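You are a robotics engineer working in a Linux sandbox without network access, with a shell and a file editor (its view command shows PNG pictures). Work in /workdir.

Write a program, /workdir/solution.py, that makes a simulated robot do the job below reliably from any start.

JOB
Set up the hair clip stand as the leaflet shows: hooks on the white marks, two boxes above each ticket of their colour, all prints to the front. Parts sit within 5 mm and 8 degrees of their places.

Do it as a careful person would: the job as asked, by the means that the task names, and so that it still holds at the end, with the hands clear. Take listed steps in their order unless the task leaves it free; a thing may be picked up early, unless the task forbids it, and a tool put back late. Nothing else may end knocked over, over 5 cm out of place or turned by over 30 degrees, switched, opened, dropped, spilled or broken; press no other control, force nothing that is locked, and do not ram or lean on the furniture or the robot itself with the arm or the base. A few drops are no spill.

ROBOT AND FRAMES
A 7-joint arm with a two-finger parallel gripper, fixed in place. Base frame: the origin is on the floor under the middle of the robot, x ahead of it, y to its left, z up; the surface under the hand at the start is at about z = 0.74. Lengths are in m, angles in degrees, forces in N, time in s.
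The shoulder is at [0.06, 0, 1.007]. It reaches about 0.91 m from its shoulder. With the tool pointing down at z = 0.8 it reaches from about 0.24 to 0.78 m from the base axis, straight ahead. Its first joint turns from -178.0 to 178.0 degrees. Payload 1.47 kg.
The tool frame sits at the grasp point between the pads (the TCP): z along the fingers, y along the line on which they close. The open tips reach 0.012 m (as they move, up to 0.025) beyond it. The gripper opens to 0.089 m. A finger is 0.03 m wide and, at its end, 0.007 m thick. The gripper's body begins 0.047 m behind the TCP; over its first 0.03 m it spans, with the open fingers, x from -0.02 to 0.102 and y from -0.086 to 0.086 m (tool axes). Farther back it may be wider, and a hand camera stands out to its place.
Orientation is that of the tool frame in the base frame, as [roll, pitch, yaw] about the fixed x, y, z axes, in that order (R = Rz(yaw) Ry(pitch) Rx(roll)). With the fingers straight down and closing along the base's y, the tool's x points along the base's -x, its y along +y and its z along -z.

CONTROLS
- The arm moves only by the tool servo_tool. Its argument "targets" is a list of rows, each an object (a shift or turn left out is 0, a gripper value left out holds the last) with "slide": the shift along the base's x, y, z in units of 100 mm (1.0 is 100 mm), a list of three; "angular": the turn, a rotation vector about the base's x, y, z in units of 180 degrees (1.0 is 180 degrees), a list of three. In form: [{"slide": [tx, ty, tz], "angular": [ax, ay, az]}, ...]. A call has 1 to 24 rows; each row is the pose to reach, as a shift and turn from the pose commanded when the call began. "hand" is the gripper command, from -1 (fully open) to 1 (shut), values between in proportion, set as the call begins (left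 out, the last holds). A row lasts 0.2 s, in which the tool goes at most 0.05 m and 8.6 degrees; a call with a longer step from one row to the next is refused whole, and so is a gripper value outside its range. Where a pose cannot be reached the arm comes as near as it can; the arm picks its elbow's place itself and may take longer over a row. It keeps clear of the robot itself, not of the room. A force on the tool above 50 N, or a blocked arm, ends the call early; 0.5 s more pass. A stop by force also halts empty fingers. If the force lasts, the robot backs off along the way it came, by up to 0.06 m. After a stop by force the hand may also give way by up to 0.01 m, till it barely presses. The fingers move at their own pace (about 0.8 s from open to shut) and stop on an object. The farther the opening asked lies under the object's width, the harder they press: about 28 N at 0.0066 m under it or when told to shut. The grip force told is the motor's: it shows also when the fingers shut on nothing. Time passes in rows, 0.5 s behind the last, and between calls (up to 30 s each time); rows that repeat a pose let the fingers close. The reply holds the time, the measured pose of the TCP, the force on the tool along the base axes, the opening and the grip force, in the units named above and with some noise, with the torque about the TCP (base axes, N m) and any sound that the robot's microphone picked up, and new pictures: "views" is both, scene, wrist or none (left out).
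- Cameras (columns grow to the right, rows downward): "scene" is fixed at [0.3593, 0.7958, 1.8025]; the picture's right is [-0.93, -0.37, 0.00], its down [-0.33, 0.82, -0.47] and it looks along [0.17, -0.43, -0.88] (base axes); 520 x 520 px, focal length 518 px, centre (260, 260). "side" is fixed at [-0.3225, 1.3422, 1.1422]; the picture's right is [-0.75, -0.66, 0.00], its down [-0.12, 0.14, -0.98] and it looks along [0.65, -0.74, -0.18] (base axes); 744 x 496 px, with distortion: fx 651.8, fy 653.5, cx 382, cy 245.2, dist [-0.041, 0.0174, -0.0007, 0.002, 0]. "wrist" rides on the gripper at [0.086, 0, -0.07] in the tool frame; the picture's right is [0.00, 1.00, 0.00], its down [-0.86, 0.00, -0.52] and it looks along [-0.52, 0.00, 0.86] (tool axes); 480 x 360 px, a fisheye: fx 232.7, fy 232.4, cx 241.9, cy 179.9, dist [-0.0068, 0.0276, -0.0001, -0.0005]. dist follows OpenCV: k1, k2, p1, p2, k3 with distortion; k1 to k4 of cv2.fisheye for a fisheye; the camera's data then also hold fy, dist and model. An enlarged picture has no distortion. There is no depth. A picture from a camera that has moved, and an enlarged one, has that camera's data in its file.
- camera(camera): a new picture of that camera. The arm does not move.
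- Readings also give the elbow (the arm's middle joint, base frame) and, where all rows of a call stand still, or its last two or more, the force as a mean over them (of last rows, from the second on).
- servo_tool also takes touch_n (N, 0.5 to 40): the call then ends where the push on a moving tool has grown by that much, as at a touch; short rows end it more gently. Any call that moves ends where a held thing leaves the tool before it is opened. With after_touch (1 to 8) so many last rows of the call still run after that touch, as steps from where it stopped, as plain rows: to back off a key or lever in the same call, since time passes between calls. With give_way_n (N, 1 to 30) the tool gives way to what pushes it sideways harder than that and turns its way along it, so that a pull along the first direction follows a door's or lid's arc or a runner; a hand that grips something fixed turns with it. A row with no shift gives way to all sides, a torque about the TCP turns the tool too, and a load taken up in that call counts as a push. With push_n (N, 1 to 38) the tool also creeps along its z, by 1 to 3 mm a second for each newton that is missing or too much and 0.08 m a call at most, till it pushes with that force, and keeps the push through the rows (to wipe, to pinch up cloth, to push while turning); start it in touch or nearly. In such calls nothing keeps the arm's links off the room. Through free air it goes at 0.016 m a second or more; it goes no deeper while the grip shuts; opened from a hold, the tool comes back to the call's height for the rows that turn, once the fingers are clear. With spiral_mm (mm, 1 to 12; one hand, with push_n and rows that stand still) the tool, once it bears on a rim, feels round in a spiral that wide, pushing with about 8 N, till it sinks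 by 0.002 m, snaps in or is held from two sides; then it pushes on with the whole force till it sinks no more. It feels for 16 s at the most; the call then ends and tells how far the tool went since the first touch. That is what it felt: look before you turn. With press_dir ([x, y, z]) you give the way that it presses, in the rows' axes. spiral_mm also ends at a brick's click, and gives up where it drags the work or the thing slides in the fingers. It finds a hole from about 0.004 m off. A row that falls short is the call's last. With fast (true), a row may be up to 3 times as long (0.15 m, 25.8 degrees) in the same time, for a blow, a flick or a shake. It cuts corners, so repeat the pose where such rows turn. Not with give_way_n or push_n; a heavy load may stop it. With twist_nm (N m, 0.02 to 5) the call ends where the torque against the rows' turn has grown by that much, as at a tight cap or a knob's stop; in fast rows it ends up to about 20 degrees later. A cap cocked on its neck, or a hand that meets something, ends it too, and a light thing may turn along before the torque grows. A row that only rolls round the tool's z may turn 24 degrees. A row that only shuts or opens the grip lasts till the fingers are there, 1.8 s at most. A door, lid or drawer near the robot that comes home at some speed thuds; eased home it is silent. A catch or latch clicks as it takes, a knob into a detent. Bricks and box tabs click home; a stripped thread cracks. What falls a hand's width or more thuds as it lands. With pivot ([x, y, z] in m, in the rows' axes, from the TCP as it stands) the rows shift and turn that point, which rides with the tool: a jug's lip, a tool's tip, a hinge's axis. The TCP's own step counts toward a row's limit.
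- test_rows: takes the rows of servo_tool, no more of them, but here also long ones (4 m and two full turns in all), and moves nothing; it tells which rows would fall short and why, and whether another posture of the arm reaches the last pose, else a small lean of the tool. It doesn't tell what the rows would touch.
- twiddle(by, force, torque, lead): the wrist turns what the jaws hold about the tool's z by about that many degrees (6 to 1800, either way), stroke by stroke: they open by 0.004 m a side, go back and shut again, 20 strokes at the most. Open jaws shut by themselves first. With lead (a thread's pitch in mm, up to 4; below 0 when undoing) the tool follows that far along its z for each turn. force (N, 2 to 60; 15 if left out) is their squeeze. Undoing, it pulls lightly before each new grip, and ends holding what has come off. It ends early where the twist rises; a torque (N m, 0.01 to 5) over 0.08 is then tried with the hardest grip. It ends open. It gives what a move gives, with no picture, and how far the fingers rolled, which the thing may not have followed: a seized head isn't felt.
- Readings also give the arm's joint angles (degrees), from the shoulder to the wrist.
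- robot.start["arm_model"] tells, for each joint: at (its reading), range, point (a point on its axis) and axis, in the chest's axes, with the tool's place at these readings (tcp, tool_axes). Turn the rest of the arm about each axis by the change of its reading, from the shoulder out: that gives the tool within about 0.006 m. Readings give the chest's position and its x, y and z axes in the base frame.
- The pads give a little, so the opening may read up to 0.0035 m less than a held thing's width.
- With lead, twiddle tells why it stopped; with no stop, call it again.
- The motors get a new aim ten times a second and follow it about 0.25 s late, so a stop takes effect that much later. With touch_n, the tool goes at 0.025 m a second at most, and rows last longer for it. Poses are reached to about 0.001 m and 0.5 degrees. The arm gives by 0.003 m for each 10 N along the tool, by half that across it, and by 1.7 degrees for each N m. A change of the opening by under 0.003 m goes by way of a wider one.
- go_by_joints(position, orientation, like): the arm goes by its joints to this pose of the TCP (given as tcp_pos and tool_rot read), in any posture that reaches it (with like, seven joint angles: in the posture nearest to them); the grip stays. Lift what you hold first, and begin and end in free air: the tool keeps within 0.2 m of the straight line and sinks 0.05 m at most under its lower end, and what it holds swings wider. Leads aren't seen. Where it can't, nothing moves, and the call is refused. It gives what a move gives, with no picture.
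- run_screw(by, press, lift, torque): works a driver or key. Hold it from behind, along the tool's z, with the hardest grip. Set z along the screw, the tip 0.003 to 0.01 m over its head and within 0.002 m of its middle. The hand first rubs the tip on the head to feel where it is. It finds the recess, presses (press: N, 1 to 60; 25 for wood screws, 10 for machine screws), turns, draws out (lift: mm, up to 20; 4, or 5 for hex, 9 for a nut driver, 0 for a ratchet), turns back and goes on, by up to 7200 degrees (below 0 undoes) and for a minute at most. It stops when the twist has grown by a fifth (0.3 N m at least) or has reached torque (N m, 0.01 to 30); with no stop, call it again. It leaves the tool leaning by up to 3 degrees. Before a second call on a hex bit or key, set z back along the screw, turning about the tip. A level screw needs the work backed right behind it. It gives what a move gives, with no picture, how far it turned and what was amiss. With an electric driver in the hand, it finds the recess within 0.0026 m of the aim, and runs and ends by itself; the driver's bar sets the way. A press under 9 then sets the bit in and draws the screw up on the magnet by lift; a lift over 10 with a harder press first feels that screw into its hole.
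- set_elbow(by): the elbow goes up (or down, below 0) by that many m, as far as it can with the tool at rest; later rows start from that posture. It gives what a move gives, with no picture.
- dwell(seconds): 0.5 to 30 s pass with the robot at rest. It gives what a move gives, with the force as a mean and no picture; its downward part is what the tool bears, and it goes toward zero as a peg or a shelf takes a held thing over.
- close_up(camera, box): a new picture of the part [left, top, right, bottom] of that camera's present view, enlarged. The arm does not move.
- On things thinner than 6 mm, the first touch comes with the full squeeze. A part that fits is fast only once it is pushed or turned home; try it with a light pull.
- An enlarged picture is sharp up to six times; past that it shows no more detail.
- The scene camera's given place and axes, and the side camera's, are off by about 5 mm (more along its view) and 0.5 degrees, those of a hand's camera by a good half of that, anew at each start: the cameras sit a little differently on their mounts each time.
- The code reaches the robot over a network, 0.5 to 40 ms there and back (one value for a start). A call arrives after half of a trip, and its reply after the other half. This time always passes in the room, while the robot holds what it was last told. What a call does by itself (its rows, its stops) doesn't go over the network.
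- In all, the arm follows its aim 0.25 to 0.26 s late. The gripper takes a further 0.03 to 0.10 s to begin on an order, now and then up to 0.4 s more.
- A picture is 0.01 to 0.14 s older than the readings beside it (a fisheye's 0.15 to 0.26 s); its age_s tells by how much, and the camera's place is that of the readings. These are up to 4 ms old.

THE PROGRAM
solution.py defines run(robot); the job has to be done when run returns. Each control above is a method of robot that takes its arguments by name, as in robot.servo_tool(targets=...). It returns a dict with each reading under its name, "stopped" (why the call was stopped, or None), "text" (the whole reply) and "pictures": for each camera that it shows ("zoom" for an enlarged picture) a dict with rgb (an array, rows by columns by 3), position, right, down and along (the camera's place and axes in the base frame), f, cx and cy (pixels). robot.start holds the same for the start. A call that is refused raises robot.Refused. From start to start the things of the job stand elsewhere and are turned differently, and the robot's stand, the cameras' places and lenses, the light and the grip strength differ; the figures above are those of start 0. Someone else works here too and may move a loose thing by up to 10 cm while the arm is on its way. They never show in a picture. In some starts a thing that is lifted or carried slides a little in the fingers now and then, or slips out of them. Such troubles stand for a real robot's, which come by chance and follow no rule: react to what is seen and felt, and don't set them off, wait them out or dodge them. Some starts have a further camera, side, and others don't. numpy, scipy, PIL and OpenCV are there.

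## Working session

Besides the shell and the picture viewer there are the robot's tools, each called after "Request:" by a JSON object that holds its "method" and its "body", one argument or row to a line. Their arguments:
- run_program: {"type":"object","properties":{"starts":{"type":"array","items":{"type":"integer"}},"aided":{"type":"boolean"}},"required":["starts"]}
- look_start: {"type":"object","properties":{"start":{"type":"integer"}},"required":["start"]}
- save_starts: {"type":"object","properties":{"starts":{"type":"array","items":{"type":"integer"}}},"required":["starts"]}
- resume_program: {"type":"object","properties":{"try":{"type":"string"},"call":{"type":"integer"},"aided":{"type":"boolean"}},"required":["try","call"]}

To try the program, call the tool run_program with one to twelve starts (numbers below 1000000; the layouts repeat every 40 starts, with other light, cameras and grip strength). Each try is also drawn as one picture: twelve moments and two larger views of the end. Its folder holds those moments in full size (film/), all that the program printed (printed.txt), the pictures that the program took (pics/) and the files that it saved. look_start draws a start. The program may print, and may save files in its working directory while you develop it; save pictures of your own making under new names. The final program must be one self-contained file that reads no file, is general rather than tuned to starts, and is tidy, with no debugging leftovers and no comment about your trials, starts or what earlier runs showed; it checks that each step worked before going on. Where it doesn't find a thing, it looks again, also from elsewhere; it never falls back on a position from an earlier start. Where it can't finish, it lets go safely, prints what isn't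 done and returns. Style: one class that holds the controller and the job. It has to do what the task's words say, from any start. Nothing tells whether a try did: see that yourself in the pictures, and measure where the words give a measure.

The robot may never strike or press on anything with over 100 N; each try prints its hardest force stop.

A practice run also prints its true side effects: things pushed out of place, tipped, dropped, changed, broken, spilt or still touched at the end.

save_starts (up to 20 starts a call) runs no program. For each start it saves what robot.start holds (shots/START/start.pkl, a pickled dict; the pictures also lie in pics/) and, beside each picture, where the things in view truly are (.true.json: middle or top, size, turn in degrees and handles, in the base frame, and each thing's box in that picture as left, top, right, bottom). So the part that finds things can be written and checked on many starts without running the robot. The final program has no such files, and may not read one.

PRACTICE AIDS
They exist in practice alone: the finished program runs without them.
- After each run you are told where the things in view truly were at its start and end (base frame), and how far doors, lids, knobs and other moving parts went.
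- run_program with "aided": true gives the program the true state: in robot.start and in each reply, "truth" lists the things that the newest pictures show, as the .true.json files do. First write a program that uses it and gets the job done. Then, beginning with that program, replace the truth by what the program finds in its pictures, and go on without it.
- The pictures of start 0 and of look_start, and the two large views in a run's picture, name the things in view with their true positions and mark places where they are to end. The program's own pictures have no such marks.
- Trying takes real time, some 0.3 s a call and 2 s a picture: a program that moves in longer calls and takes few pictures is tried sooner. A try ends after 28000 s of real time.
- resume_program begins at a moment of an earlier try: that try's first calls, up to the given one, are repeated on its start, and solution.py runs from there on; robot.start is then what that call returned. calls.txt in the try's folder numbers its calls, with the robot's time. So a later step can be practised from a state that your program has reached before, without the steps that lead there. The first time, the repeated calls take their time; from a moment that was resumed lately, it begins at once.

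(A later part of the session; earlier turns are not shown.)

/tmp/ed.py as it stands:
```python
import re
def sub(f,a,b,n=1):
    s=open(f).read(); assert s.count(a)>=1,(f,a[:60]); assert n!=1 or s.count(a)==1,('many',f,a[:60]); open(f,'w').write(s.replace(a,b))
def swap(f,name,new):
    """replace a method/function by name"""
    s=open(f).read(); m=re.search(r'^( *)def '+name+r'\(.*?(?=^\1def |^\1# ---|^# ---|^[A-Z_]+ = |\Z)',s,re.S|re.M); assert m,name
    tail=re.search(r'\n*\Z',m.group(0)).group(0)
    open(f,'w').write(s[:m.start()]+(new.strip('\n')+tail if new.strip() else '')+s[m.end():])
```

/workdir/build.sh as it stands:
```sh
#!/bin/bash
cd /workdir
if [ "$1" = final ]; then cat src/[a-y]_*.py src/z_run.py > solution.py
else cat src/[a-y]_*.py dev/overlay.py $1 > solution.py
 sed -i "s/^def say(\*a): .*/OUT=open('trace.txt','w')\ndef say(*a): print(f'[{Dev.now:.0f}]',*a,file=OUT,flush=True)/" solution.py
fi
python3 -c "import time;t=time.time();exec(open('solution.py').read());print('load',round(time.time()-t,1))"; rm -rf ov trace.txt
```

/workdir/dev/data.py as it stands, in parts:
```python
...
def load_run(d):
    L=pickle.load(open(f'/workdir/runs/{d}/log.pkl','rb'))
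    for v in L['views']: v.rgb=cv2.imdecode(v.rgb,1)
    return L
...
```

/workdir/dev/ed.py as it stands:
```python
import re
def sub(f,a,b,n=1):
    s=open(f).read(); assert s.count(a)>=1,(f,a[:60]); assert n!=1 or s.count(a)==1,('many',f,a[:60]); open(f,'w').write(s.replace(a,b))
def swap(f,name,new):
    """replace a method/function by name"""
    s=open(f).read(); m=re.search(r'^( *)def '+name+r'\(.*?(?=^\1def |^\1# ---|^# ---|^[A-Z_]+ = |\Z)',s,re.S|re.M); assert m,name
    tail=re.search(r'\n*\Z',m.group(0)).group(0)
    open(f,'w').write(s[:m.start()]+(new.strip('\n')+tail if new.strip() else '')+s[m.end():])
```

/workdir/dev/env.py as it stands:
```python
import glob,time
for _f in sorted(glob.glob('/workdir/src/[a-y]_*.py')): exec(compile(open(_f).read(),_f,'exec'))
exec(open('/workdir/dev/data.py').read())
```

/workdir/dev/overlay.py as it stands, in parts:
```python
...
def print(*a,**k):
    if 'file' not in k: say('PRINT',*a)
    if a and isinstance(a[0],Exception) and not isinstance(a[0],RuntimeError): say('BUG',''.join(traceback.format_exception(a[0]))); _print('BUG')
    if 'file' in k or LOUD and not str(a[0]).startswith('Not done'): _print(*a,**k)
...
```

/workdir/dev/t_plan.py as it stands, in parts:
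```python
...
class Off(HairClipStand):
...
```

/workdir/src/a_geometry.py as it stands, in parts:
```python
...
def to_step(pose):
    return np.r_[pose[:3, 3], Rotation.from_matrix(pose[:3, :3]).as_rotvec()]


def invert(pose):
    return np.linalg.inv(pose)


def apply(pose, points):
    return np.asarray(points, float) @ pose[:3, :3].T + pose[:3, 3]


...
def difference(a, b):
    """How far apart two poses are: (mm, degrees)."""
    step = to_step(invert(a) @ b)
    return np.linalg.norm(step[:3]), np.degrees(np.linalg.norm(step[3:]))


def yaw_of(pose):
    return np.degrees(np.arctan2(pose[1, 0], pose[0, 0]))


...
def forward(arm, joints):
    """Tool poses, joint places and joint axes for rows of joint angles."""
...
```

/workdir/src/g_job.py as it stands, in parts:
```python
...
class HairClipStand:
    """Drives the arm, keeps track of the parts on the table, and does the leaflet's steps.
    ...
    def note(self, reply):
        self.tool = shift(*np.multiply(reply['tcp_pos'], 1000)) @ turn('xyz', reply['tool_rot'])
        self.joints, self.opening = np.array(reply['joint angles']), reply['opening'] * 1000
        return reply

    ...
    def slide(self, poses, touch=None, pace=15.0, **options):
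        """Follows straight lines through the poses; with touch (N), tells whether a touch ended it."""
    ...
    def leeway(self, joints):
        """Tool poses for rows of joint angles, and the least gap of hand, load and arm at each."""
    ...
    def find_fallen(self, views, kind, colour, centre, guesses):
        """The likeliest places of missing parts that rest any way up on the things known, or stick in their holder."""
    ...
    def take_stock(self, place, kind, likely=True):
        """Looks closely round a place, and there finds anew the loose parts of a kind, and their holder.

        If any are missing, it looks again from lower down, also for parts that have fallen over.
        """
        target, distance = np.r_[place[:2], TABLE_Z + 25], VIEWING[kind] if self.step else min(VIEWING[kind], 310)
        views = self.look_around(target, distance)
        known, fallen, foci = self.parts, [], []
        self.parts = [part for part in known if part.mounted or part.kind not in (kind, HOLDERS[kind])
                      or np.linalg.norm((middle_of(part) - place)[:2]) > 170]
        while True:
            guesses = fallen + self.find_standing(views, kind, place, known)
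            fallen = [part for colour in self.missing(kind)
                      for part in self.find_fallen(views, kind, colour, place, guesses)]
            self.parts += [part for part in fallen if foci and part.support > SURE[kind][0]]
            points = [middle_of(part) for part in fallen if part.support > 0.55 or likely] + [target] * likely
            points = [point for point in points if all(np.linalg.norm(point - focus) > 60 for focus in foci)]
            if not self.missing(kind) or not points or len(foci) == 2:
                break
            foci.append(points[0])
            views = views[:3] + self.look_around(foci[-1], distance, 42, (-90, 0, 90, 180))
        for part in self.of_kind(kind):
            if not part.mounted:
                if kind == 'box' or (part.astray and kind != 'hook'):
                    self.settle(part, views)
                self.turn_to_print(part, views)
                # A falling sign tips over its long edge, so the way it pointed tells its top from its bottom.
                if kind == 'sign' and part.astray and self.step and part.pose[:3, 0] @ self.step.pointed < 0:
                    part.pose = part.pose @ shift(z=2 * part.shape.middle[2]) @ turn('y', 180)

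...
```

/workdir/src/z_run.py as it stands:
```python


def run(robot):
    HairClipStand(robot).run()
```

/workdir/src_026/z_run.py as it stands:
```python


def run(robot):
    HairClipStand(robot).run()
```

View /workdir/v/a.png

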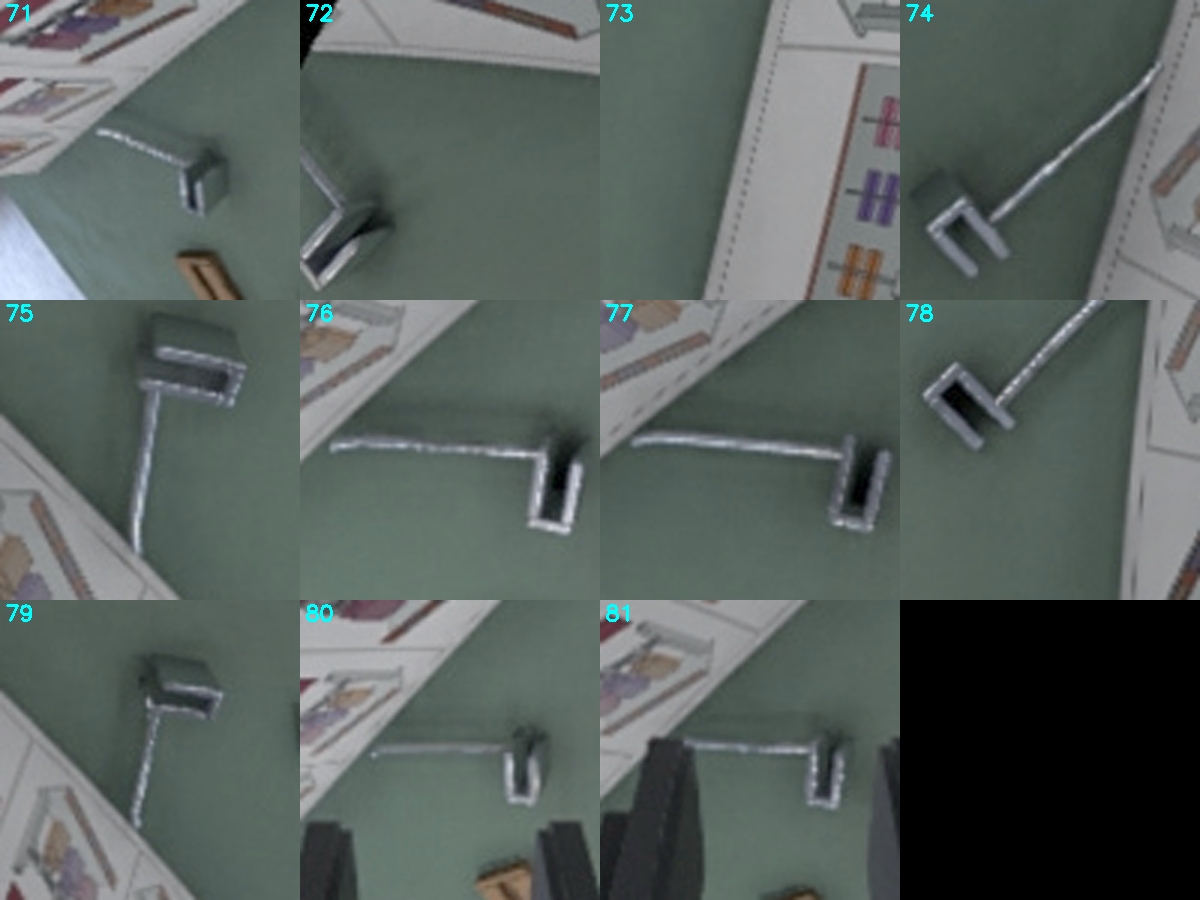

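```bash
cd /workdir; cat src/e_fallen.py; cat dev/t_stock.py | cut -c1-200
```

```text
# ---------------------------------------------------------------- finding what has fallen

def grey_map(view, size, darker=False):
    """How much each pixel looks like a grey thing, smaller than the size, that stands out from its ground."""
    sharp, ground = (np.log(image + np.float32(8)) for image in (view.rgb, cv2.medianBlur(view.rgb, size)))
    contrast = (ground - sharp).mean(2) / 0.25 if darker else np.linalg.norm(sharp - ground, axis=2) / 0.15
    return np.clip(contrast - 0.6, 0, 1) * (view.colours['white'] + view.colours['black'])


def thin_map(view):
    """How much each pixel looks like a thin, grey line."""
    logs, disc = np.log(view.rgb + np.float32(8)), cv2.getStructuringElement(cv2.MORPH_ELLIPSE, (7, 7))
    contrast = sum(cv2.morphologyEx(logs, way, disc) for way in (cv2.MORPH_TOPHAT, cv2.MORPH_BLACKHAT)).mean(2)
    return np.clip(contrast / 0.15 - 0.5, 0, 1) * cv2.dilate(view.colours['white'] + view.colours['black'], disc)


def part_map(view, kind, colour, known):
    """How much each pixel looks like a part of this kind; grey and white say little where known things show."""
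    if kind in ('hook', 'rod'):
        found = cv2.dilate(grey_map(view, 35) if kind == 'hook' else thin_map(view), np.ones((3, 3)))
        return found * (0.4 + 0.6 * open_pixels(view, [part for part in known if part.kind != 'hook holder'], 65))
    if kind == 'bar':
        found = np.maximum(grey_map(view, 81, True), view.colours['black'])
    elif kind == 'sign':
        found = np.maximum(view.colours['magenta'] + view.colours['pink'], view.colours['sign'] * (0.5 + view.open / 2))
    else:
        found = view.colours[colour]
    return cv2.morphologyEx(found, cv2.MORPH_CLOSE, np.ones((9, 9)))


def over_table(view, corners):
    """1 where a view looks toward the table, 0 where it looks past it."""
    rim = np.concatenate([np.linspace(a, b, 30) for a, b in zip(corners, np.roll(corners, -1, axis=0))])
    pixels = project(view, np.c_[rim, np.full(len(rim), TABLE_Z)])
    return cv2.fillPoly(np.zeros(view.rgb.shape[:2], np.float32), [pixels.astype(np.int32)], 1)


def hull(views, kind, colour, grid, scene):
    """For a grid of points, how well each fits being in, and being out of, a part of this kind."""
    rows, total, count, least = grid.reshape(len(grid), -1, 3), 0, 0, 1
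    for view in views:
        pixels = project(view, rows)
        visible = sample(open_pixels(view) * over_table(view, scene.table), pixels)
        shown = visible * sample(part_map(view, kind, colour, scene.parts), pixels)
        total, count, least = total + shown, count + visible, np.minimum(least, shown + 1 - visible)
    least *= count > 1.5
    within = (total / np.maximum(count, 0.8 * len(views))) ** 2 + 0.5 * least
    likely = within > 0.15
    near = np.clip(2 - distance_to(rows[likely], scene.grounds).min(-1) / 50, 0, 1)
    free = distance_to(rows[likely], (scene.firm[0], np.maximum(scene.firm[1] - 1, 0.5))).min(-1) > 0
    within[likely] = np.where(free, within[likely] * near, -0.5)
    return [np.pad(volume.reshape(grid.shape[:3]), 1) for volume in (within, -least)]


def shell(shape, random, count=70):
    """Points just in, and points a little out of, a shape's edges."""
    chosen = random.choice(np.nonzero(~shape.on_face)[0], count)
    points, ways = shape.points[chosen], unit(random.normal(size=(count, 60, 3)))
    room = distance_to(points[:, None] + 6 * ways, solids(np.eye(4), shape.body)).min(-1)
    outward = ways[np.arange(count), room.argmax(1)]
    return points - 2.5 * outward * (shape.radii[chosen] == 0)[:, None], points + 6 * outward


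def turned_about(pivots, turns, shifts):
    poses = np.tile(np.eye(4), (len(pivots), 1, 1))
    poses[:, :3, :3], poses[:, :3, 3] = turns.as_matrix(), pivots + shifts - turns.apply(pivots)
    return poses


def crowding(places, scores):
    """For each place, how many better ones lie in the same small cell."""
    cells = (places // 30) @ [1, 1e3, 1e6]
    order = np.lexsort((-scores, cells))
    ranks = np.empty(len(order))
    ranks[order] = np.arange(len(order)) - np.searchsorted(cells[order], cells[order])
    return ranks


def resting(poses, shape, scene, play):
    """At which poses a shape touches one of the grounds and is sunk into nothing firm, give or take the play."""
    gaps, room = (clearance(poses, shape.body, obstacles, 13) for obstacles in (scene.grounds, scene.firm))
    return (gaps < play) & (room > -play)


def look_alikes(kind):
    """Shifts and turns of a part after which much of it is where it was."""
    if kind == 'hook':
        return [shift(*pivot + [0, slide, 0]) @ from_step(np.r_[0, 0, 0, np.radians(spin) * unit(ROD[1] - pivot)])
                @ shift(*-pivot) for pivot in (ROD[0], np.array([0, 0, -14]))
                for spin in range(0, 360, 90) for slide in both_ways(0, 10)]
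    if kind == 'box':
        return [shift(z=rise) @ turn('y', spin) @ shift(z=-pivot)
                for spin in range(0, 360, 90) for pivot, rise in ((36, 36), (36, 26), (36, 46), (50, 50))]
    spins = (0, 45, 90, 135) if kind == 'bar' else (0,)
    return [shift(x=slide) @ turn('x', spin) for spin in spins for slide in both_ways(0, 10, 22, 45, 80)]


def tumbled(views, kind, colour, centre, scene, count=24):
    """Likely poses of a part that may lie any way up: many random poses climb toward its hull."""
    shape, random = SHAPES[kind], np.random.default_rng(0)
    step, radius, height = {'hook': (3, 190, 200), 'box': (4, 230, 220)}.get(kind, (4, 280, 280))
    low, high = np.r_[centre[:2] - radius, TABLE_Z - 2 * step], np.r_[centre[:2] + radius, TABLE_Z + height]
    grid = np.stack(np.meshgrid(*(np.arange(a, b, step) for a, b in zip(low, high)), indexing='ij'), -1)
    inner, outer = shell(shape, random)
    tests = list(zip(hull(views, kind, colour, grid, scene), (inner, outer)))
    if shape.rods:
        rod = np.concatenate([np.linspace(a, b, int(np.linalg.norm(b - a) / 4)) for a, b, _ in shape.rods])
        beside = rod + 7 * unit(random.normal(size=rod.shape) * [1, 0, 1])
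        tests += zip(hull(views, 'rod', colour, grid, scene), (rod, beside))

    def scores(poses):
        total = 0
        for volume, points in tests:
            cells = (poses[:, :3, :3] @ points.T + poses[:, :3, 3:] - low[:, None]) / step + 1.5
            cells = np.ravel_multi_index(cells.astype(int).transpose(1, 0, 2), volume.shape, 'clip')
            total += volume.take(cells).mean(1) * 2 / len(tests)
        return total

    within, seeded = tests[-2]
    weights = np.maximum(within[1:-1, 1:-1, 1:-1].ravel().astype(float), 1e-3) ** 5
    seeds = grid.reshape(-1, 3)[random.choice(len(weights), 20000, p=weights / weights.sum())]
    pivots = random.choice(seeded, len(seeds))
    poses = turned_about(pivots, Rotation.from_quat(random.normal(size=(len(seeds), 4))), seeds - pivots)
    best, levers = scores(poses), np.sqrt(inner.var(0).sum() - inner.var(0))
    for size in np.geomspace(10, 1.2, 150):
        ranks = crowding(poses[:, :3, :3] @ shape.middle + poses[:, :3, 3], best)
        keep = np.argsort(0.002 * ranks - best)[:max(1500, int(0.92 * len(best)))]
        poses, best = poses[keep], best[keep]
        shifts, turns = size * random.normal(size=(2, len(poses), 3)) * (random.random((2, len(poses), 3)) < 0.5)
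        trials = poses @ turned_about(random.choice(inner, len(poses)), Rotation.from_rotvec(turns / levers), shifts)
        merits = scores(trials)
        poses[merits > best], best = trials[merits > best], np.maximum(merits, best)
    parts, places = [], poses[:, :3, :3] @ inner.T + poses[:, :3, 3:]
    merits = best * resting(poses, shape, scene, 9)
    while len(parts) < count and merits.max() > 0.15:
        i = merits.argmax()
        parts.append(new_part(kind, poses[i], colour, best[i]))
        distances = np.linalg.norm(places - places[i], axis=1).mean(1)
        merits *= np.select([distances < 7, distances < 40], [0, 0.95], 1)
    return parts


"""replay take_stock offline: python3 dev/t_stock.py RUN firstview kind [colour]"""
exec(open('/workdir/dev/t_plan.py').read())
def stock(d,n,kind,colour=None,show=False):
    L=load_run(d); J=Off(d); J.table_rgb=L['table_rgb']
    e=[e for e in L['log'] if e[0] in('find','fallen') and e[1][0]==n]; cams=max(e,key=lambda e:len(e[1])); V=[L['views'][i] for i in cams[1]]
    for v,c in zip(V,cams[4]): v.camera=c
    S=[pickle.loads(b) for b in L['states'].values()]; tr=open(f'/workdir/runs/{d}/trace.txt').read().split('\n')
    i=next(i for i,l in enumerate(tr) if re.search(rf'(found|fallen).* v {n}( |$)',l)); k=sum('STATE' in l for l in tr[:i])-1
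    J.parts,J.stand,J.steps=S[k]['parts'],S[k]['stand'],S[k]['steps']
    for p in J.parts: p.shape=SHAPES[p.kind]
    J.step=next(s for s in J.steps if not s.part and s.kind==kind and s.colour==colour)
    f=[x for x in e if x[0]=='fallen']; place=f[0][5][2] if f else J.step.trail[0]
    seq=[V[:3],V[3:]]; J.look_around=lambda *a:list(seq.pop(0)) if seq else V[3:]
    t=time.time(); old=list(J.parts); J.take_stock(place,kind)
    print(d,n,f'{time.time()-t:.0f}s',len(V),'missing',dict(J.missing(kind)))
    for p in J.of_kind(kind):
        if not p.mounted: print('   ',brief(p),'astray'*p.astray,'old'*any(p is o for o in old))
    if f: print('    truth',[(x['centre'],x['yaw'],x['tilt']) for x in f[-1][6] if NAMES.get(x['name'])==kind and x['tilt']>8])
    return J,V
import re
if __name__=='__main__':
    for a in sys.argv[1:]:
        a=a.split(); J,V=stock(a[0],int(a[1]),*a[2:])
        P=[p for p in J.of_kind(a[2]) if p.astray and not p.mounted]
        if P:
            if a[2]=='box': J.choose_swing(J.step)
            print('   ',J.sim(J.step))
```

```bash
cd /workdir; cat > /tmp/q.py <<'E'
exec(open('/workdir/dev/t_plan.py').read())
L=load_run('034_start30')
for e in L['log']:
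    if e[0]=='fallen' and e[1][0] in (42,53,60,71): print(e[1],np.round(e[5][2]))
print([(k,np.round(p[:3,3]),round(yaw_of(p))) for k,p,c in L['parts'] if k in('leaflet',)], L['table'].round().tolist())
E
python3 /tmp/q.py
```

```text
[42, 43, 44] [246. 514.   0.]
[42, 43, 44, 45, 46, 47, 48] [246. 514.   0.]
[42, 43, 44, 49, 50, 51, 52] [246. 514.   0.]
[53, 54, 55] [126. 584.   0.]
[53, 54, 55, 56, 57, 58, 59] [126. 584.   0.]
[60, 61, 62] [350. 379.   0.]
[60, 61, 62, 63, 64, 65, 66] [350. 379.   0.]
[60, 61, 62, 67, 68, 69, 70] [350. 379.   0.]
[71, 72, 73] [410. 606.   0.]
[71, 72, 73, 74, 75, 76, 77] [410. 606.   0.]
[71, 72, 73, 78, 79, 80, 81] [410. 606.   0.]
[('leaflet', array([261., 804., 740.]), -40)] [[1110.0, 310.0], [1090.0, 330.0], [630.0, 780.0], [590.0, 800.0], [70.0, 990.0], [60.0, 990.0], [-230.0, 700.0], [-230.0, 690.0], [450.0, 0.0], [540.0, -90.0], [630.0, -170.0], [1100.0, 280.0]]
```

```bash
cd /workdir; python3 - <<'E'
exec(open('/workdir/dev/ed.py').read())
sub('src/g_job.py',"""                      for part in self.find_fallen(views, kind, colour, place, guesses)]""","""                      for part in self.find_fallen(views, kind, colour, foci[-1] if foci else place, guesses)]""")
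E
python3 dev/t_stock.py '034_start30 71 hook'; for r in 27 21; do echo == $r; grep -E "DROP|PRINT|REGRIP|DRAG|GAVE|TRUTH new|stopped|ADJUST" runs/034_start$r/trace.txt | cut -c1-130 | head -42; done
```

```text
== 27
[97] DROP bar lift 0.70
[97]   TRUTH new hook bar [0.438, 0.755, 0.751] 2.0 0
[101] PRINT the bar slipped out of the fingers
[124]   TRUTH new hook bar [0.438, 0.759, 0.751] 2.0 28
[163] DROP hook lift 0.45
[166] PRINT the hook slipped out of the fingers
[219] DROP hook stage 0 0.38 at [  83. -123.  176.]
[219]   TRUTH new bar hook [0.479, 0.564, 0.753] 100.0 90
[222] PRINT the hook slipped out of the fingers
[257] == REGRIP hook [480.1 564.6 754.2] [ -38.   -88.7 -136.2] s=0.80/983
[286]   stopped: stopped in row 5: the force on the tool changed by [0.5, 0.9, 0.6] at [0.4619, 0.186, 0.7799] call 162
[286]   TRUTH new bar hook [0.447, 0.15, 0.748] -10.0 11
[335]   stopped: stopped in row 7: the force on the tool changed by [0.1, -1.0, 0.2] at [0.4989, 0.297, 0.9281] call 195
[366] DROP box stage 0 0.19 at [-100.  302.  328.]
[366]   TRUTH new hair clip box [0.547, 0.01, 0.822] -100.0 0
[369] PRINT the box slipped out of the fingers
[470] DROP box stage 0 0.27 at [-16. 250. 238.]
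[470]   TRUTH new hair clip box [0.475, 0.078, 0.79] -118.0 0
[473] PRINT the box slipped out of the fingers
[558] == ADJUST box
[584] == ADJUST box
[621] DROP sign lift 0.75
[624] PRINT the sign slipped out of the fingers
[661]   stopped: stopped in row 7: the force on the tool changed by [0.3, -1.0, 0.1] at [0.4948, 0.2718, 0.9993] call 408
== 21
[96]   TRUTH new hook bar [0.52, 0.708, 0.75] 153.0 39
[112]   stopped: stopped in row 7: the force on the tool changed by [-0.4, -0.4, 1.0] at [0.5031, 0.1563, 0.9309] call 66
[143] DROP hook stage 0 0.71 at [120. -22. 298.]
[143]   TRUTH new bar hook [0.577, 0.268, 0.758] 167.0 11
[146] PRINT the hook slipped out of the fingers
[243] DROP box lift 0.60
[247] PRINT the box slipped out of the fingers
[345] PRINT a move was refused: it found no way there; nothing moved
[405] PRINT a move was refused: it found no way there; nothing moved
[405]   TRUTH new small bubble bottle [0.386, -0.71, 0.799] 34.0 0
[405]   TRUTH new small bubble bottle [0.471, -0.71, 0.799] 34.0 0
[410]   stopped: stopped in row 6: the force on the tool changed by [-0.5, 0.0, -0.6] at [0.3497, -0.3392, 0.8122] call 238
[472] == ADJUST box
[511] DROP sign stage 0 0.90 at [-36.  32. 393.]
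[511]   TRUTH new header sign [0.54, 0.069, 0.864] 130.0 62
[514] PRINT the sign slipped out of the fingers
[686] DROP sign lift 0.64
[690] PRINT the sign slipped out of the fingers
[758]   stopped: stopped in row 4: the force on the tool changed by [-0.4, 0.0, 0.5] at [0.4808, 0.098, 1.0234] call 426
[762]   stopped: stopped in row 5: the force on the tool changed by [0.5, 0.1, 0.0] at [0.4796, 0.0986, 1.0212] call 429
[765]   stopped: stopped in row 5: the force on the tool changed by [-0.3, 0.4, 0.7] at [0.4821, 0.0981, 1.0212] call 432
[768]   stopped: stopped in row 5: the force on the tool changed by [0.0, 0.2, -0.2] at [0.4795, 0.0986, 1.0211] call 435
[771]   stopped: stopped in row 5: the force on the tool changed by [-2.1, 0.4, -0.2] at [0.4832, 0.0984, 1.0215] call 438
[774]   stopped: stopped in row 5: the force on the tool changed by [0.0, 1.0, 0.4] at [0.4811, 0.1008, 1.0214] call 441
[778]   stopped: stopped in row 5: the force on the tool changed by [-0.5, 1.7, 0.7] at [0.4813, 0.0975, 1.019] call 444
[783]   stopped: stopped in row 6: the force on the tool changed by [-0.6, -2.7, 0.2] at [0.4797, 0.1003, 1.0152] call 449
[795] == ADJUST boxTraceback (most recent call last):
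  File "/workdir/dev/t_stock.py", line 23, in <module>
    a=a.split(); J,V=stock(a[0],int(a[1]),*a[2:])
                     ~~~~~^^^^^^^^^^^^^^^^^^^^^^^
  File "/workdir/dev/t_stock.py", line 14, in stock
    t=time.time(); old=list(J.parts); J.take_stock(place,kind)
                                      ~~~~~~~~~~~~^^^^^^^^^^^^
  File "/workdir/src/g_job.py", line 448, in take_stock
    self.turn_to_print(part, views)
    ~~~~~~~~~~~~~~~~~~^^^^^^^^^^^^^
  File "/workdir/src/g_job.py", line 294, in turn_to_print
    evidence = part.print_seen + print_evidence(views, part, self.parts)
               ^^^^^^^^^^^^^^^
AttributeError: 'types.SimpleNamespace' object has no attribute 'print_seen'
```

```bash
cd /workdir; sed -i 's/for p in J.parts: p.shape=SHAPES\[p.kind\]/for p in J.parts: p.shape=SHAPES[p.kind]; p.print_seen=0/' dev/t_stock.py; python3 dev/t_stock.py '034_start30 71 hook'; awk -F'[][]' '$2>=243 && $2<=475' runs/034_start21/trace.txt | grep -v "found box\|fit box.*v \[[0-9]*, [0-9]*, \|print box" | cut -c1-165 | head -50
```

```text
034_start30 71 20s 7 missing {}
    hook [155.5 576.7 775.8] [-0.6  0.2 75. ] s=0.85/358  old
    hook [169.5 629.9 775.4] [ 0.3 -0.7 74.9] s=0.82/313  old
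    hook [194.4 779.6 753.8] [-127.8   88.6   55.2] s=0.77/861 astray 
    truth [([0.196, 0.78, 0.753], -91.0, 90)]
    ok [-25.0, 12.3, 3.4] m1.14 7s
[243] DROP box lift 0.60
[247] PRINT the box slipped out of the fingers
[251]   slide free end-goal [ 0.5 -0.6 -0.1] F [0.5 0.2 0. ] T [-0.    0.    0.01]
[251] STATE 159
[262] found carton [411.5 -72.3 755.5] [  0.    0.  -96.6] s=0.78/359 c=1.11 v 52 ERR [ 0.3  0.6 -0.5] y-97 t0
[262] fallen box/purple [434.2 -73.6 794.8] [ -0.1  -0.4 -96.4] s=0.80/441 c=0.92 ERR [-0.4  0.1  0.8] y-97 t0 v 52 3
[282] fallen box/purple [434.  -73.8 794.5] [ -0.3  -0.1 -96.5] s=0.78/1043 c=0.92 ERR [-0.2  0.   0.5] y-97 t0 v 52 7
[282] == hover box/purple [434.2 -73.8 794.4] [ -0.   -0.  -96.5] s=0.78/1070 call 173
[297]   fit box/purple [433.4 -73.9 794.4] [ -0.   -0.  -96.7] s=0.91/272 d [ 0.1 -0.7 -0. ] [-0.   0.  -0.2] v [59, 60] ERR [-0.1 -0.6  0.4] y-97 t0
[297] plan cost 2.6 [-0. -3. 67.] [ 0.  0. -1.] [-11.  -9.   0. 144.  -0.  45.  -5.]
[299]   slide free end-goal [-0.3  0.1 -0.2] F [ 0.7 -0.8 -0.1] T [0.02 0.03 0.01]
[301]   grip 54.4 F [-0.2, 0.2, -0.3]
[310]   fit box/purple [631.1 161.9 997.8] [ 0.   0.2 92.1] s=0.67/204 d [ 0.  -0.3  1.7] [-0.1  0.  -0. ] v [61, 62] ERR [-0.1 -0.1  1.8] y92 t0
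[310]   fit box/purple [631.1 161.8 990.7] [ 0.   0.2 92.1] s=0.19/228 d [-0.  -0.3 -0.4] [-0.1  0.   0. ] v [61, 62] ERR [-0.2 -0.1 -5.3] y92 t0
[310]   fit box/purple [631.1 161.8 986.7] [ 0.   0.2 92.1] s=0.22/232 d [-0.  -0.3  0.6] [-0.1  0.   0. ] v [61, 62] ERR [-0.1 -0.1 -9.3] y92 t0
[310]   fit box/purple [631.1 161.8 978.9] [ 0.1  0.2 92.1] s=0.26/236 d [-0.  -0.3 -2.2] [-0. -0. -0.] v [61, 62] ERR [ -0.1  -0.1 -17.1] y92 t0
[310]   fit box/purple [631.2 161.8 978.9] [ 0.1  0.2 92.1] s=0.27/236 d [-0.  -0.3  2.8] [-0. -0. -0.] v [61, 62] ERR [ -0.1  -0.2 -17.1] y92 t0
[310]   fit box/purple [631.3 161.8 969. ] [ 0.   0.2 92.1] s=0.52/230 d [ 0.  -0.5 -2.1] [-0.1  0.  -0. ] v [61, 62] ERR [ -0.1  -0.3 -27. ] y92 t0
[310]   fit stand [533.3 158.2 849.8] [ 0.   0.1 92.5] s=0.83/343 d [0.5 0.3 0. ] [0.  0.  0.1] v [61] ERR [ 0.2 -0.3 -0.2] y92 t0
[312]   fit box/purple [630.3 163.2 865.7] [-0.2  0.3 92.5] s=0.67/204 d [ 0.  -0.1 -0.2] [ 0.  0. -0.] v [63, 64] ERR [ 0.2 -0.3  1.7] y92 t0
[312]   fit box/purple [630.3 163.2 865.7] [-0.1  0.3 92.5] s=0.67/204 d [ 0.  -0.1  4.7] [ 0.  0. -0.] v [63, 64] ERR [ 0.2 -0.4  1.7] y92 t0
[312]   fit box/purple [630.5 163.2 854.4] [-0.2  0.2 92.5] s=0.22/232 d [-0.  -0.3 -1.6] [-0.1 -0.   0. ] v [63, 64] ERR [ 0.2 -0.4 -9.6] y92 t0
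[312]   fit box/purple [630.4 163.2 852.2] [-0.2  0.2 92.5] s=0.18/232 d [-0.  -0.2  1.2] [-0. -0. -0.] v [63, 64] ERR [  0.2  -0.4 -11.8] y92 t0
[312]   fit box/purple [630.5 163.2 846.8] [-0.2  0.2 92.5] s=0.28/236 d [-0.  -0.3  0.8] [-0. -0. -0.] v [63, 64] ERR [  0.2  -0.5 -17.2] y92 t0
[312]   fit box/purple [630.7 163.2 836.9] [-0.2  0.3 92.5] s=0.48/229 d [ 0.  -0.5 -4.1] [-0.  0. -0.] v [63, 64] ERR [  0.3  -0.6 -27.1] y92 t0
[312]   fit stand [532.9 158.2 849.8] [ 0.   0.1 92.5] s=0.87/167 d [-0.   0.5 -0. ] [ 0. -0. -0.] v [63, 64] ERR [ 0.2  0.1 -0.2] y92 t0
[315]   trim [-0.5  0.7 -0. ] [ 0.  -0.6  0.2]
[318]   slide free end-goal [-1.2 -1.   1.6] F [-0.  -0.5  3. ] T [ 0.    0.02 -0.05]
[322]   slide free end-goal [-0.6 -0.3  0.6] F [-0.9 -0.6 -1. ] T [0.01 0.01 0.02]
[334]   inspect v 65 stand 0.82 ba -0.8 0.5 2.2 s86 | ho 0.7 0.2 3.8 s78 | bo -2.0 0.5 1.0 s85
[334]    errs [-0.3 -0.2  0.5] y-88 t2 [-0.3 -0.3  1.6] y92 t4 [-0.1 -0.6  0.3] y92 t1
[334] STATE 202
[334] == hover box/purple [301.8 -59.9 794.4] [ -0.   0. -97.] s=0.76/760 call 202
[341]   split jump [-17. -17.  19. 116.  10.  84.  41.] [-40. -33.  30. 131.  17.  84.  94.]
[343]   split jump [-38. -32.  29. 131.  16.  84.  94.] [-63. -48.  40. 147.  24.  84. 146.]
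[343]   split jump [-38. -32.  29. 131.  16.  84.  94.] [-51. -40.  34. 139.  20.  84. 120.]
[344]   split jump [-49. -40.  33. 139.  20.  84. 121.] [-63. -48.  40. 147.  24.  84. 146.]
[344]   split jump [-49. -40.  33. 139.  20.  84. 121.] [-56. -44.  37. 143.  22.  84. 134.]
[345]   split jump [-56. -44.  36. 143.  22.  84. 134.] [-63. -48.  40. 147.  24.  84. 146.]
[345] PRINT a move was refused: it found no way there; nothing moved
[349]   slide free end-goal [ 0.4 -0.2 -0.3] F [0.  0.1 0.9] T [ 0.01 -0.01  0.01]
[349] STATE 209
[360] found carton [411.5 -72.6 755.9] [ 0.  -0.  83.2] s=0.86/322 c=1.06 v 69 ERR [-0.5 -0.6 -0.1] y-97 t0
[360] fallen box/purple [302.6 -60.6 794.1] [  0.4  -1.2 -96.5] s=0.79/436 c=0.73 ERR [0.5 0.7 0.1] y-97 t0 v 69 3
[376] fallen box/purple [302.5 -59.6 794.3] [ -0.1   0.3 -96.6] s=0.76/966 c=0.97 ERR [-0.4  0.4  0.3] y-97 t0 v 69 7
[376] == hover box/purple [302.5 -59.8 794.4] [  0.    0.  -96.6] s=0.77/965 call 223
[394]   fit box/purple [303.1 -59.3 794.4] [  0.   -0.  -96.6] s=0.84/272 d [-0.6  0.6 -0. ] [ 0. -0.  0.] v [76, 77] ERR [-0.8  1.   0.4] y-97 t0
[394] plan cost 3.5 [ 0. -9. 66.] [-0.   -0.17 -0.98] [-53. -36.  40. 158.  22.  63. 154.]
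[397]   slide free end-goal [-0.3  0.7  0.1] F [-0.8 -0.3 -0. ] T [-0.01  0.   -0.  ]
[399]   trim [-0.7 -0.3  0.1] [-0.3 -0.  -0.7]
```

```bash
cd /workdir; awk -F'[][]' '$2>=399 && $2<=440' runs/034_start21/trace.txt | grep -v "found box\|fit box\|print box" | cut -c1-165 | head -30; sed -n 133,210p src/a_geometry.py; grep -l "was refused" runs/*/trace.txt
```

```text
[399]   trim [-0.7 -0.3  0.1] [-0.3 -0.  -0.7]
[401]   grip 54.6 F [-0.5, -0.4, 0.1]
[403]   split jump [-50. -43.  33. 154.  20.  75. 154.] [-56. -46.  33. 147.  19.  84. 150.]
[404]   split jump [-55. -46.  33. 146.  19.  84. 150.] [-61. -49.  33. 139.  19.  94. 147.]
[404]   split jump [-55. -46.  33. 146.  19.  84. 150.] [-58. -47.  33. 143.  19.  89. 149.]
[405]   split jump [-58. -47.  33. 143.  19.  89. 149.] [-61. -49.  33. 139.  19.  94. 147.]
[405]   split jump [-58. -47.  33. 143.  19.  89. 149.] [-59. -48.  33. 141.  19.  91. 148.]
[405] PRINT a move was refused: it found no way there; nothing moved
[405]   TRUTH new small bubble bottle [0.386, -0.71, 0.799] 34.0 0
[405]   TRUTH new small bubble bottle [0.471, -0.71, 0.799] 34.0 0
[410]   stopped: stopped in row 6: the force on the tool changed by [-0.5, 0.0, -0.6] at [0.3497, -0.3392, 0.8122] call 238
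[410]   slide touch end-goal [ 0.1  0.3 12.2] F [ 0.   0.5 -0.6] T [-0.03  0.    0.04]
[413] STATE 240
[424] fallen box/purple [ 350.2 -331.2  795.1] [  -0.1   -0.  -179.7] s=0.79/536 c=1.15 ERR [-0.2 -0.8  5.1] y0 t0 v 78 3
[440] == hover box/purple [ 350.1 -331.8  790.4] [-0.   0.   0.2] s=0.84/1189 call 254
# ---------------------------------------------------------------- arm

def read_arm(start):
    """The arm's joint axes and tool at the start readings, in the base frame."""
    model, chest, tool = start['arm_model'], np.eye(4), np.eye(4)
    chest[:3, :3], chest[:3, 3] = np.transpose(start['chest axes']), np.multiply(start['chest position'], 1000)
    tool[:3, :3] = Rotation.from_matrix(np.transpose(model['tool_axes'])).as_matrix()
    tool[:3, 3] = np.multiply(model['tcp'], 1000)
    points = apply(chest, np.multiply(model['point'], 1000))
    return Record(at=np.array(model['at']), limits=np.array(model['range']), points=points, shoulder=points[0],
                  axes=unit(np.array(model['axis']) @ chest[:3, :3].T), tool=chest @ tool)


def forward(arm, joints):
    """Tool poses, joint places and joint axes for rows of joint angles."""
    frame = np.tile(np.eye(4), (len(joints), 1, 1))
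    points, axes = [], []
    for point, axis, angle in zip(arm.points, arm.axes, np.radians(joints - arm.at).T[..., None, None]):
        points.append(frame[:, :3, :3] @ point + frame[:, :3, 3])
        axes.append(frame[:, :3, :3] @ axis)
        spin = np.zeros((4, 4))
        spin[:3, :3] = np.cross(np.eye(3), axis)
        spin[:3, 3] = -spin[:3, :3] @ point
        frame = frame @ (np.eye(4) + np.sin(angle) * spin + (1 - np.cos(angle)) * (spin @ spin))
    return frame @ arm.tool, np.stack(points, 1), np.stack(axes, 1)


def inverse(arm, poses, joints):
    """Joint angles for the poses, from a guess whose third joint is kept, and their strain.

    The strain grows near joint limits and the stretched arm, and is infinite out of reach.
    """
    joints, free = np.array(joints, float), [0, 1, 3, 4, 5, 6]
    for _ in range(25):
        tool, points, axes = forward(arm, joints)
        spin = Rotation.from_matrix(poses[:, :3, :3] @ tool[:, :3, :3].transpose(0, 2, 1)).as_rotvec()
        error = np.hstack([(poses[:, :3, 3] - tool[:, :3, 3]) / 300, spin])
        if np.abs(error).max() < 1e-4:
            break
        rates = np.concatenate([np.cross(axes, tool[:, None, :3, 3] - points) / 300, axes], axis=2)[:, free]
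        step = np.linalg.solve(rates @ rates.transpose(0, 2, 1) + 1e-3 * np.eye(6), rates @ error[..., None])[..., 0]
        joints[:, free] += np.degrees(step / np.maximum(1, np.abs(step).max(1, keepdims=True) / 0.5))
        joints[:, 3] = np.maximum(joints[:, 3], 28)
        joints[:, [0, 4, 6]] = (joints[:, [0, 4, 6]] + 180) % 360 - 180
    room = np.minimum(joints - arm.limits[:, 0], arm.limits[:, 1] - joints).min(1)
    strain = (np.maximum(0, 25 - room) / 8 + np.maximum(0, 50 - joints[:, 3]) / 6 + np.abs(joints[:, 2]) / 60
              + np.maximum(0, 25 - joints[:, 5]) / 20 + np.maximum(0, np.abs(joints[:, 4]) - 60) / 30)
    return joints, np.where((np.abs(error).max(1) < 1e-3) & (room > 4), strain, np.inf)


def postures(arm, poses, swings=(0, -40, 40, -80, 80)):
    """For each pose, the easiest posture among several swings of the elbow, and its strain."""
    poses = np.asarray(poses)
    wrist = poses[:, :3, 3] - 150 * poses[:, :3, 2] - arm.shoulder
    heading = np.degrees(np.arctan2(wrist[:, 1], wrist[:, 0]))
    best, least = np.zeros((len(poses), 7)), np.full(len(poses), np.inf)
    for swing in swings:
        todo = np.nonzero((least > 0.2 + abs(swing) / 60) & (np.linalg.norm(wrist, axis=1) < 760))[0]
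        if len(todo):
            guess = np.tile([0.0, 10, swing, 100, 0, 70, 0], (len(todo), 1))
            guess[:, 0] = heading[todo] - 0.7 * swing
            guess[:, 6] = heading[todo] - np.degrees(np.arctan2(-poses[todo, 0, 1], poses[todo, 1, 1])) - 180
            joints, strain = inverse(arm, poses[todo], guess)
            better = strain < least[todo]
            best[todo[better]], least[todo[better]] = joints[better], strain[better]
    return best, least


def arm_clearance(arm, joints, obstacles):
    """The least gap between the obstacles and balls that cover the forearm and wrist, for rows of joint angles."""
    _, points, axes = forward(arm, joints)
    elbow, wrist, flange = points[:, 3], points[:, 5], points[:, 6]
    balls = [elbow, wrist] + [flange - back * axes[:, 6] for back in (10, 55, 98)]
    balls += [wrist - back * axes[:, 4] - aside * axes[:, 5]
              for back, aside in ((0, 56), (60, 54), (125, 20), (190, 0), (255, 0), (320, 0))]
    return distance_to(np.stack(balls, 1), obstacles).min((1, 2)) - 55


runs/019_start1/trace.txt
runs/020_start25/trace.txt
runs/034_start21/trace.txt
```

```bash
cd /workdir; grep -h -B1 "was refused" runs/019_start1/trace.txt runs/020_start25/trace.txt | cut -c1-150 | head; grep -h "split jump" runs/0[2-3]*/trace.txt | wc -l;  grep -c "split jump" runs/0[1-3]*/trace.txt | grep -v ":0"; cat > /tmp/q.py <<'E'
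exec(open('/workdir/dev/t_plan.py').read())
J=Off('034_start21'); J.opening=68
print(np.round(J.arm.limits).tolist(), np.round(J.arm.shoulder))
for q in ([-49,-40,33,139,20,84,121],[-56,-44,36,143,22,84,134],[-63,-48,40,147,24,84,146],[-53,-36,40,158,22,63,154],[-55,-46,33,146,19,84,150],[-58,-47,33,143,19,89,149],[-59,-48,33,141,19,91,148],[-61,-49,33,139,19,94,147]):
    q=np.array([q],float); T,P,A=forward(J.arm,q); print(q[0],'tcp',np.round(T[0,:3,3]),'z',np.round(T[0,:3,2],2),'cam',np.round(apply(T[0],[86,0,-70])),'wrist',np.round(P[0,5]),'fl',np.round(P[0,6]),'elb',np.round(P[0,3]),np.round(J.leeway(q)[1]))
E
python3 /tmp/q.py
```

```text
[464]   slide free end-goal [ 2.2 -3.7  0.7] F [ 0.1  0.2 -1.2] T [ 0.02  0.02 -0.02]
[464] PRINT a move was refused: it found no way there; nothing moved
--
[162]   slide free end-goal [-1.2  1.5 -0.2] F [-0.2 -0.9 -0.8] T [-0.    0.02 -0.03]
[164] PRINT a move was refused: it found no way there; nothing moved
43
runs/021_start15/trace.txt:2
runs/025_start21/trace.txt:2
runs/025_start28/trace.txt:4
runs/026_start19/trace.txt:2
runs/026_start32/trace.txt:6
runs/028_start2/trace.txt:2
runs/028_start20/trace.txt:2
runs/029_start30/trace.txt:4
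runs/033_start31/trace.txt:4
runs/033_start35/trace.txt:2
runs/034_start21/trace.txt:13
[[-175.0, 175.0], [-116.0, 118.0], [-175.0, 175.0], [-3.0, 181.0], [-175.0, 175.0], [-95.0, 178.0], [-175.0, 175.0]] [  60.   -0. 1007.]
[-49. -40.  33. 139.  20.  84. 121.] tcp [342. -26. 999.] z [-0.12  0.04 -0.99] cam [ 277.  -74. 1075.] wrist [ 304.   -1. 1253.] fl [ 359.  -32. 1148.] elb [ -20.  135. 1260.] [40.]
[-56. -44.  36. 143.  22.  84. 134.] tcp [323. -45. 980.] z [-0.14  0.04 -0.99] cam [ 249.  -65. 1061.] wrist [ 295.  -11. 1235.] fl [ 344.  -50. 1129.] elb [ -11.  161. 1247.] [40.]
[-63. -48.  40. 147.  24.  84. 146.] tcp [302. -61. 958.] z [-0.17  0.03 -0.98] cam [ 231.  -53. 1042.] wrist [ 289.  -18. 1212.] fl [ 328.  -65. 1105.] elb [   3.  185. 1233.] [40.]
[-53. -36.  40. 158.  22.  63. 154.] tcp [303. -63. 870.] z [-0.17  0.01 -0.99] cam [231. -54. 953.] wrist [ 282.  -25. 1124.] fl [ 329.  -65. 1017.] elb [   3.  132. 1268.] [6.]
[-55. -46.  33. 146.  19.  84. 150.] tcp [301. -61. 975.] z [-0.16  0.01 -0.99] cam [ 227.  -53. 1058.] wrist [ 279.  -20. 1229.] fl [ 324.  -63. 1123.] elb [ -20.  164. 1242.] [40.]
[-58. -47.  33. 143.  19.  89. 149.] tcp [295. -61. 994.] z [-0.18  0.03 -0.98] cam [ 223.  -53. 1078.] wrist [ 280.  -22. 1249.] fl [ 321.  -66. 1141.] elb [ -13.  171. 1239.] [40.]
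[-59. -48.  33. 141.  19.  91. 148.] tcp [ 296.  -60. 1008.] z [-0.17  0.02 -0.99] cam [ 224.  -51. 1092.] wrist [ 279.  -18. 1262.] fl [ 321.  -63. 1156.] elb [ -12.  176. 1236.] [40.]
[-61. -49.  33. 139.  19.  94. 147.] tcp [ 293.  -59. 1021.] z [-0.17  0.02 -0.98] cam [ 221.  -51. 1105.] wrist [ 278.  -17. 1276.] fl [ 319.  -63. 1169.] elb [  -8.  182. 1232.] [40.]
```

```bash
cd /workdir; grep "split jump" runs/0[2-3]*/trace.txt | grep -v 034_start21 | sed 's/runs.//; s/.trace.txt//; s/split jump//; s/\. / /g' | awk 'NR%2==0' | cut -c1-120; grep -h "^\[[0-9]*\] plan" runs/0[2-3]*/trace.txt | sed 's/.*\] \[//; s/\]//' | awk '$2+0<-40' | sort -k2 -n | head; grep -n "go_by_joints" runs/034_start21/calls.txt | sed -n '/^20[3-9]/p;/^23[2-6]/p' | cut -c1-260
```

```text
021_start15:[1119]    [ 11   7   5 106   4  54 -36.] [  16   -3    0  123  -15   32 -153.]
025_start21:[138]    [34 29  4 74 -8 58 12.] [ 14  -1   0  93  10  86 101.]
025_start28:[100]    [61 63 17 51 -7 46 15.] [ 49  65  39  45 -29  65 -45.]
025_start28:[104]    [  38   65   56   41  -46   82 -104.] [  27   68   80   33  -70  103 -164.]
026_start19:[483]    [20 21 -1 72  0 87 61.] [ 43  37   0  45  -9 116 -29.]
026_start32:[104]    [ 38  49  -2  39  10  87 126.] [34 34 -2 55  5 85 64.]
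026_start32:[108]    [27 20  2 71 -0 84  2.] [  20  -10    0  105   -8   80 -122.]
026_start32:[254]    [ 46  11   2 119  67  24 -35.] [ 35   5   2 113  44  44 -66.]
028_start2:[415]    [ 19 -13  -3 159 -85  36  44.] [ 12 -21   0 158 -70  30 -60.]
028_start20:[135]    [44 19  0 73 -1 84 -1.] [ 24  -8   0 101   9  82 117.]
029_start30:[375]    [ 44   3   4 142 135   7  38.] [ 43  -2  11 143 126  -8  50.]
029_start30:[379]    [ 44  -7  16 145 118 -24  61.] [ 39 -17  34 149 101 -54  85.]
033_start31:[676]    [ 72  24   0 120 -32  80  68.] [ 82  30   0 120 -49  89 156.]
033_start31:[1394]    [ -11   -7   -7  149 -108   34 -121.] [-21  -5  -2 142 -81  36 -73.]
033_start35:[212]    [ 62  22  -3  62 -32  91  -8.] [ 58  14  -1  79 -51  92 -57.]
204:204 341.0 s go_by_joints
205:205 342.8 s go_by_joints
206:206 344.1 s go_by_joints
207:207 345.1 s go_by_joints
234:234 404.2 s go_by_joints
235:235 405.1 s go_by_joints
236:236 407.9 s go_by_joints
```

```bash
cd /workdir; cat > dev/x_probe.py <<'E'

def run(robot):
    J=HairClipStand(robot)
    def go(q):
        q=np.array(q,float); T=forward(J.arm,q[None])[0][0]
        if T[2,3]<930: return 'low'
        try: J.note(robot.go_by_joints(position=list(T[:3,3]/1000),like=list(q),orientation=list(Rotation.from_matrix(T[:3,:3]).as_euler('xyz',degrees=True))))
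        except robot.Refused as e: return 'REF'
        return 'ok' if np.abs(J.joints-q).max()<6 else str(np.round(J.joints).astype(int).tolist())
    home=[-38,-32,29,131,16,84,94]
    _print(go([10,-26,0,116,0,84,-40]),go(home))
    for name,qs in {'A':[[-56,-44,36,143,22,84,134],[-63,-48,40,147,24,84,146]],
        'j1':[[-56,-44,36,143,22,84,134],[-70,-44,36,143,22,84,134],[-90,-44,36,143,22,84,134]],
        'j2':[[-56,j,36,143,22,84,134] for j in(-44,-48,-52,-60)],
        'j2 j7=0':[[-56,j,36,143,22,84,30] for j in(-44,-48,-52,-60)],
        'j2 j3=0':[[-20,j,0,143,0,84,134] for j in(-44,-48,-52,-60)],
        'j7':[[-56,-44,36,143,22,84,j] for j in(140,146,155,170)],
        'j7 b':[[-63,-48,40,147,24,84,j] for j in(90,120,135,146,155,170)],
        'j6':[[-63,-48,40,147,24,j,146] for j in(60,70,80,84,95)],
        'j4':[[-63,-48,40,j,24,84,146] for j in(120,130,140,147,155)]}.items():
        go(home); _print(name,[go(q) for q in qs])
    go(home); go([-56,-44,36,143,22,84,134]); T=forward(J.arm,np.array([[-63,-48,40,147,24,84,146.]]))[0][0]; J.aim=J.tool
    _print(robot.test_rows(targets=[{'slide':list((T[:3,3]-J.aim[:3,3])/100),'angular':list(to_step(T@invert(J.aim))[3:]/np.pi)}])['text'][:300])
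    J.slide([T]); _print('slide',difference(J.tool,T),J.joints)
E
./build.sh dev/x_probe.py
```

```text
load 3.3
```

Request:
{"method": "run_program", "body": {
  "starts": [21],
  "aided": true
}}

```text
start 21: the program ran to its end; ended at 62 s after 51 calls; force stops 0; side effects: none; picture: runs/035_start21/film.png
truly, at the start (base frame, m): peg stand middle [0.533, 0.158, 0.85], turned 92.0 degrees; hook bar middle [0.517, 0.704, 0.751], turned 153.0 degrees; header sign middle [0.541, -0.228, 0.775], turned 169.0 degrees; bar hook middle [0.454, 0.484, 0.754], turned -143.0 degrees; hair clip box middle [0.345, -0.065, 0.794], turned -97.0 degrees; hair clip box middle [0.476, -0.08, 0.794], turned -97.0 degrees; bar hook middle [0.525, 0.432, 0.773], turned -24.0 degrees; hair clip box middle [0.302, -0.06, 0.794], turned -97.0 degrees; hair clip box middle [0.433, -0.075, 0.794], turned -97.0 degrees; bar hook middle [0.575, 0.41, 0.773], turned -24.0 degrees; hair clip box middle [0.389, -0.07, 0.794], turned -97.0 degrees; hair clip box middle [0.52, -0.085, 0.794], turned -97.0 degrees
truly, at the end (base frame, m): peg stand middle [0.533, 0.158, 0.85], turned 92.0 degrees; hook bar middle [0.517, 0.704, 0.751], turned 153.0 degrees; header sign middle [0.541, -0.228, 0.775], turned 169.0 degrees; bar hook middle [0.454, 0.484, 0.754], turned -143.0 degrees; hair clip box middle [0.345, -0.065, 0.794], turned -97.0 degrees; hair clip box middle [0.476, -0.08, 0.794], turned -97.0 degrees; bar hook middle [0.525, 0.432, 0.773], turned -24.0 degrees; hair clip box middle [0.302, -0.06, 0.794], turned -97.0 degrees; hair clip box middle [0.433, -0.075, 0.794], turned -97.0 degrees; bar hook middle [0.575, 0.41, 0.773], turned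 -24.0 degrees; hair clip box middle [0.389, -0.07, 0.794], turned -97.0 degrees; hair clip box middle [0.52, -0.085, 0.794], turned -97.0 degrees; slotted carton middle [0.411, -0.072, 0.756], turned -97.0 degrees; sign holder middle [0.541, -0.228, 0.75], turned -11.0 degrees
ok ok
A ['ok', 'ok']
j1 ['ok', 'ok', 'ok']
j2 ['ok', 'ok', 'REF', 'REF']
j2 j7=0 ['ok', 'ok', 'REF', 'REF']
j2 j3=0 ['ok', 'ok', 'ok', 'ok']
j7 ['ok', 'ok', 'ok', 'ok']
j7 b ['ok', 'ok', 'ok', 'ok', 'ok', 'ok']
j6 ['ok', 'ok', 'ok', 'ok', 'ok']
j4 ['ok', 'ok', 'ok', 'ok', 'low']
every row is in reach
slide (np.float64(0.45607235363565324), np.float64(0.288702515961181)) [-60.5 -46.5  38.5 147.1  22.4  83.1 148. ]
```

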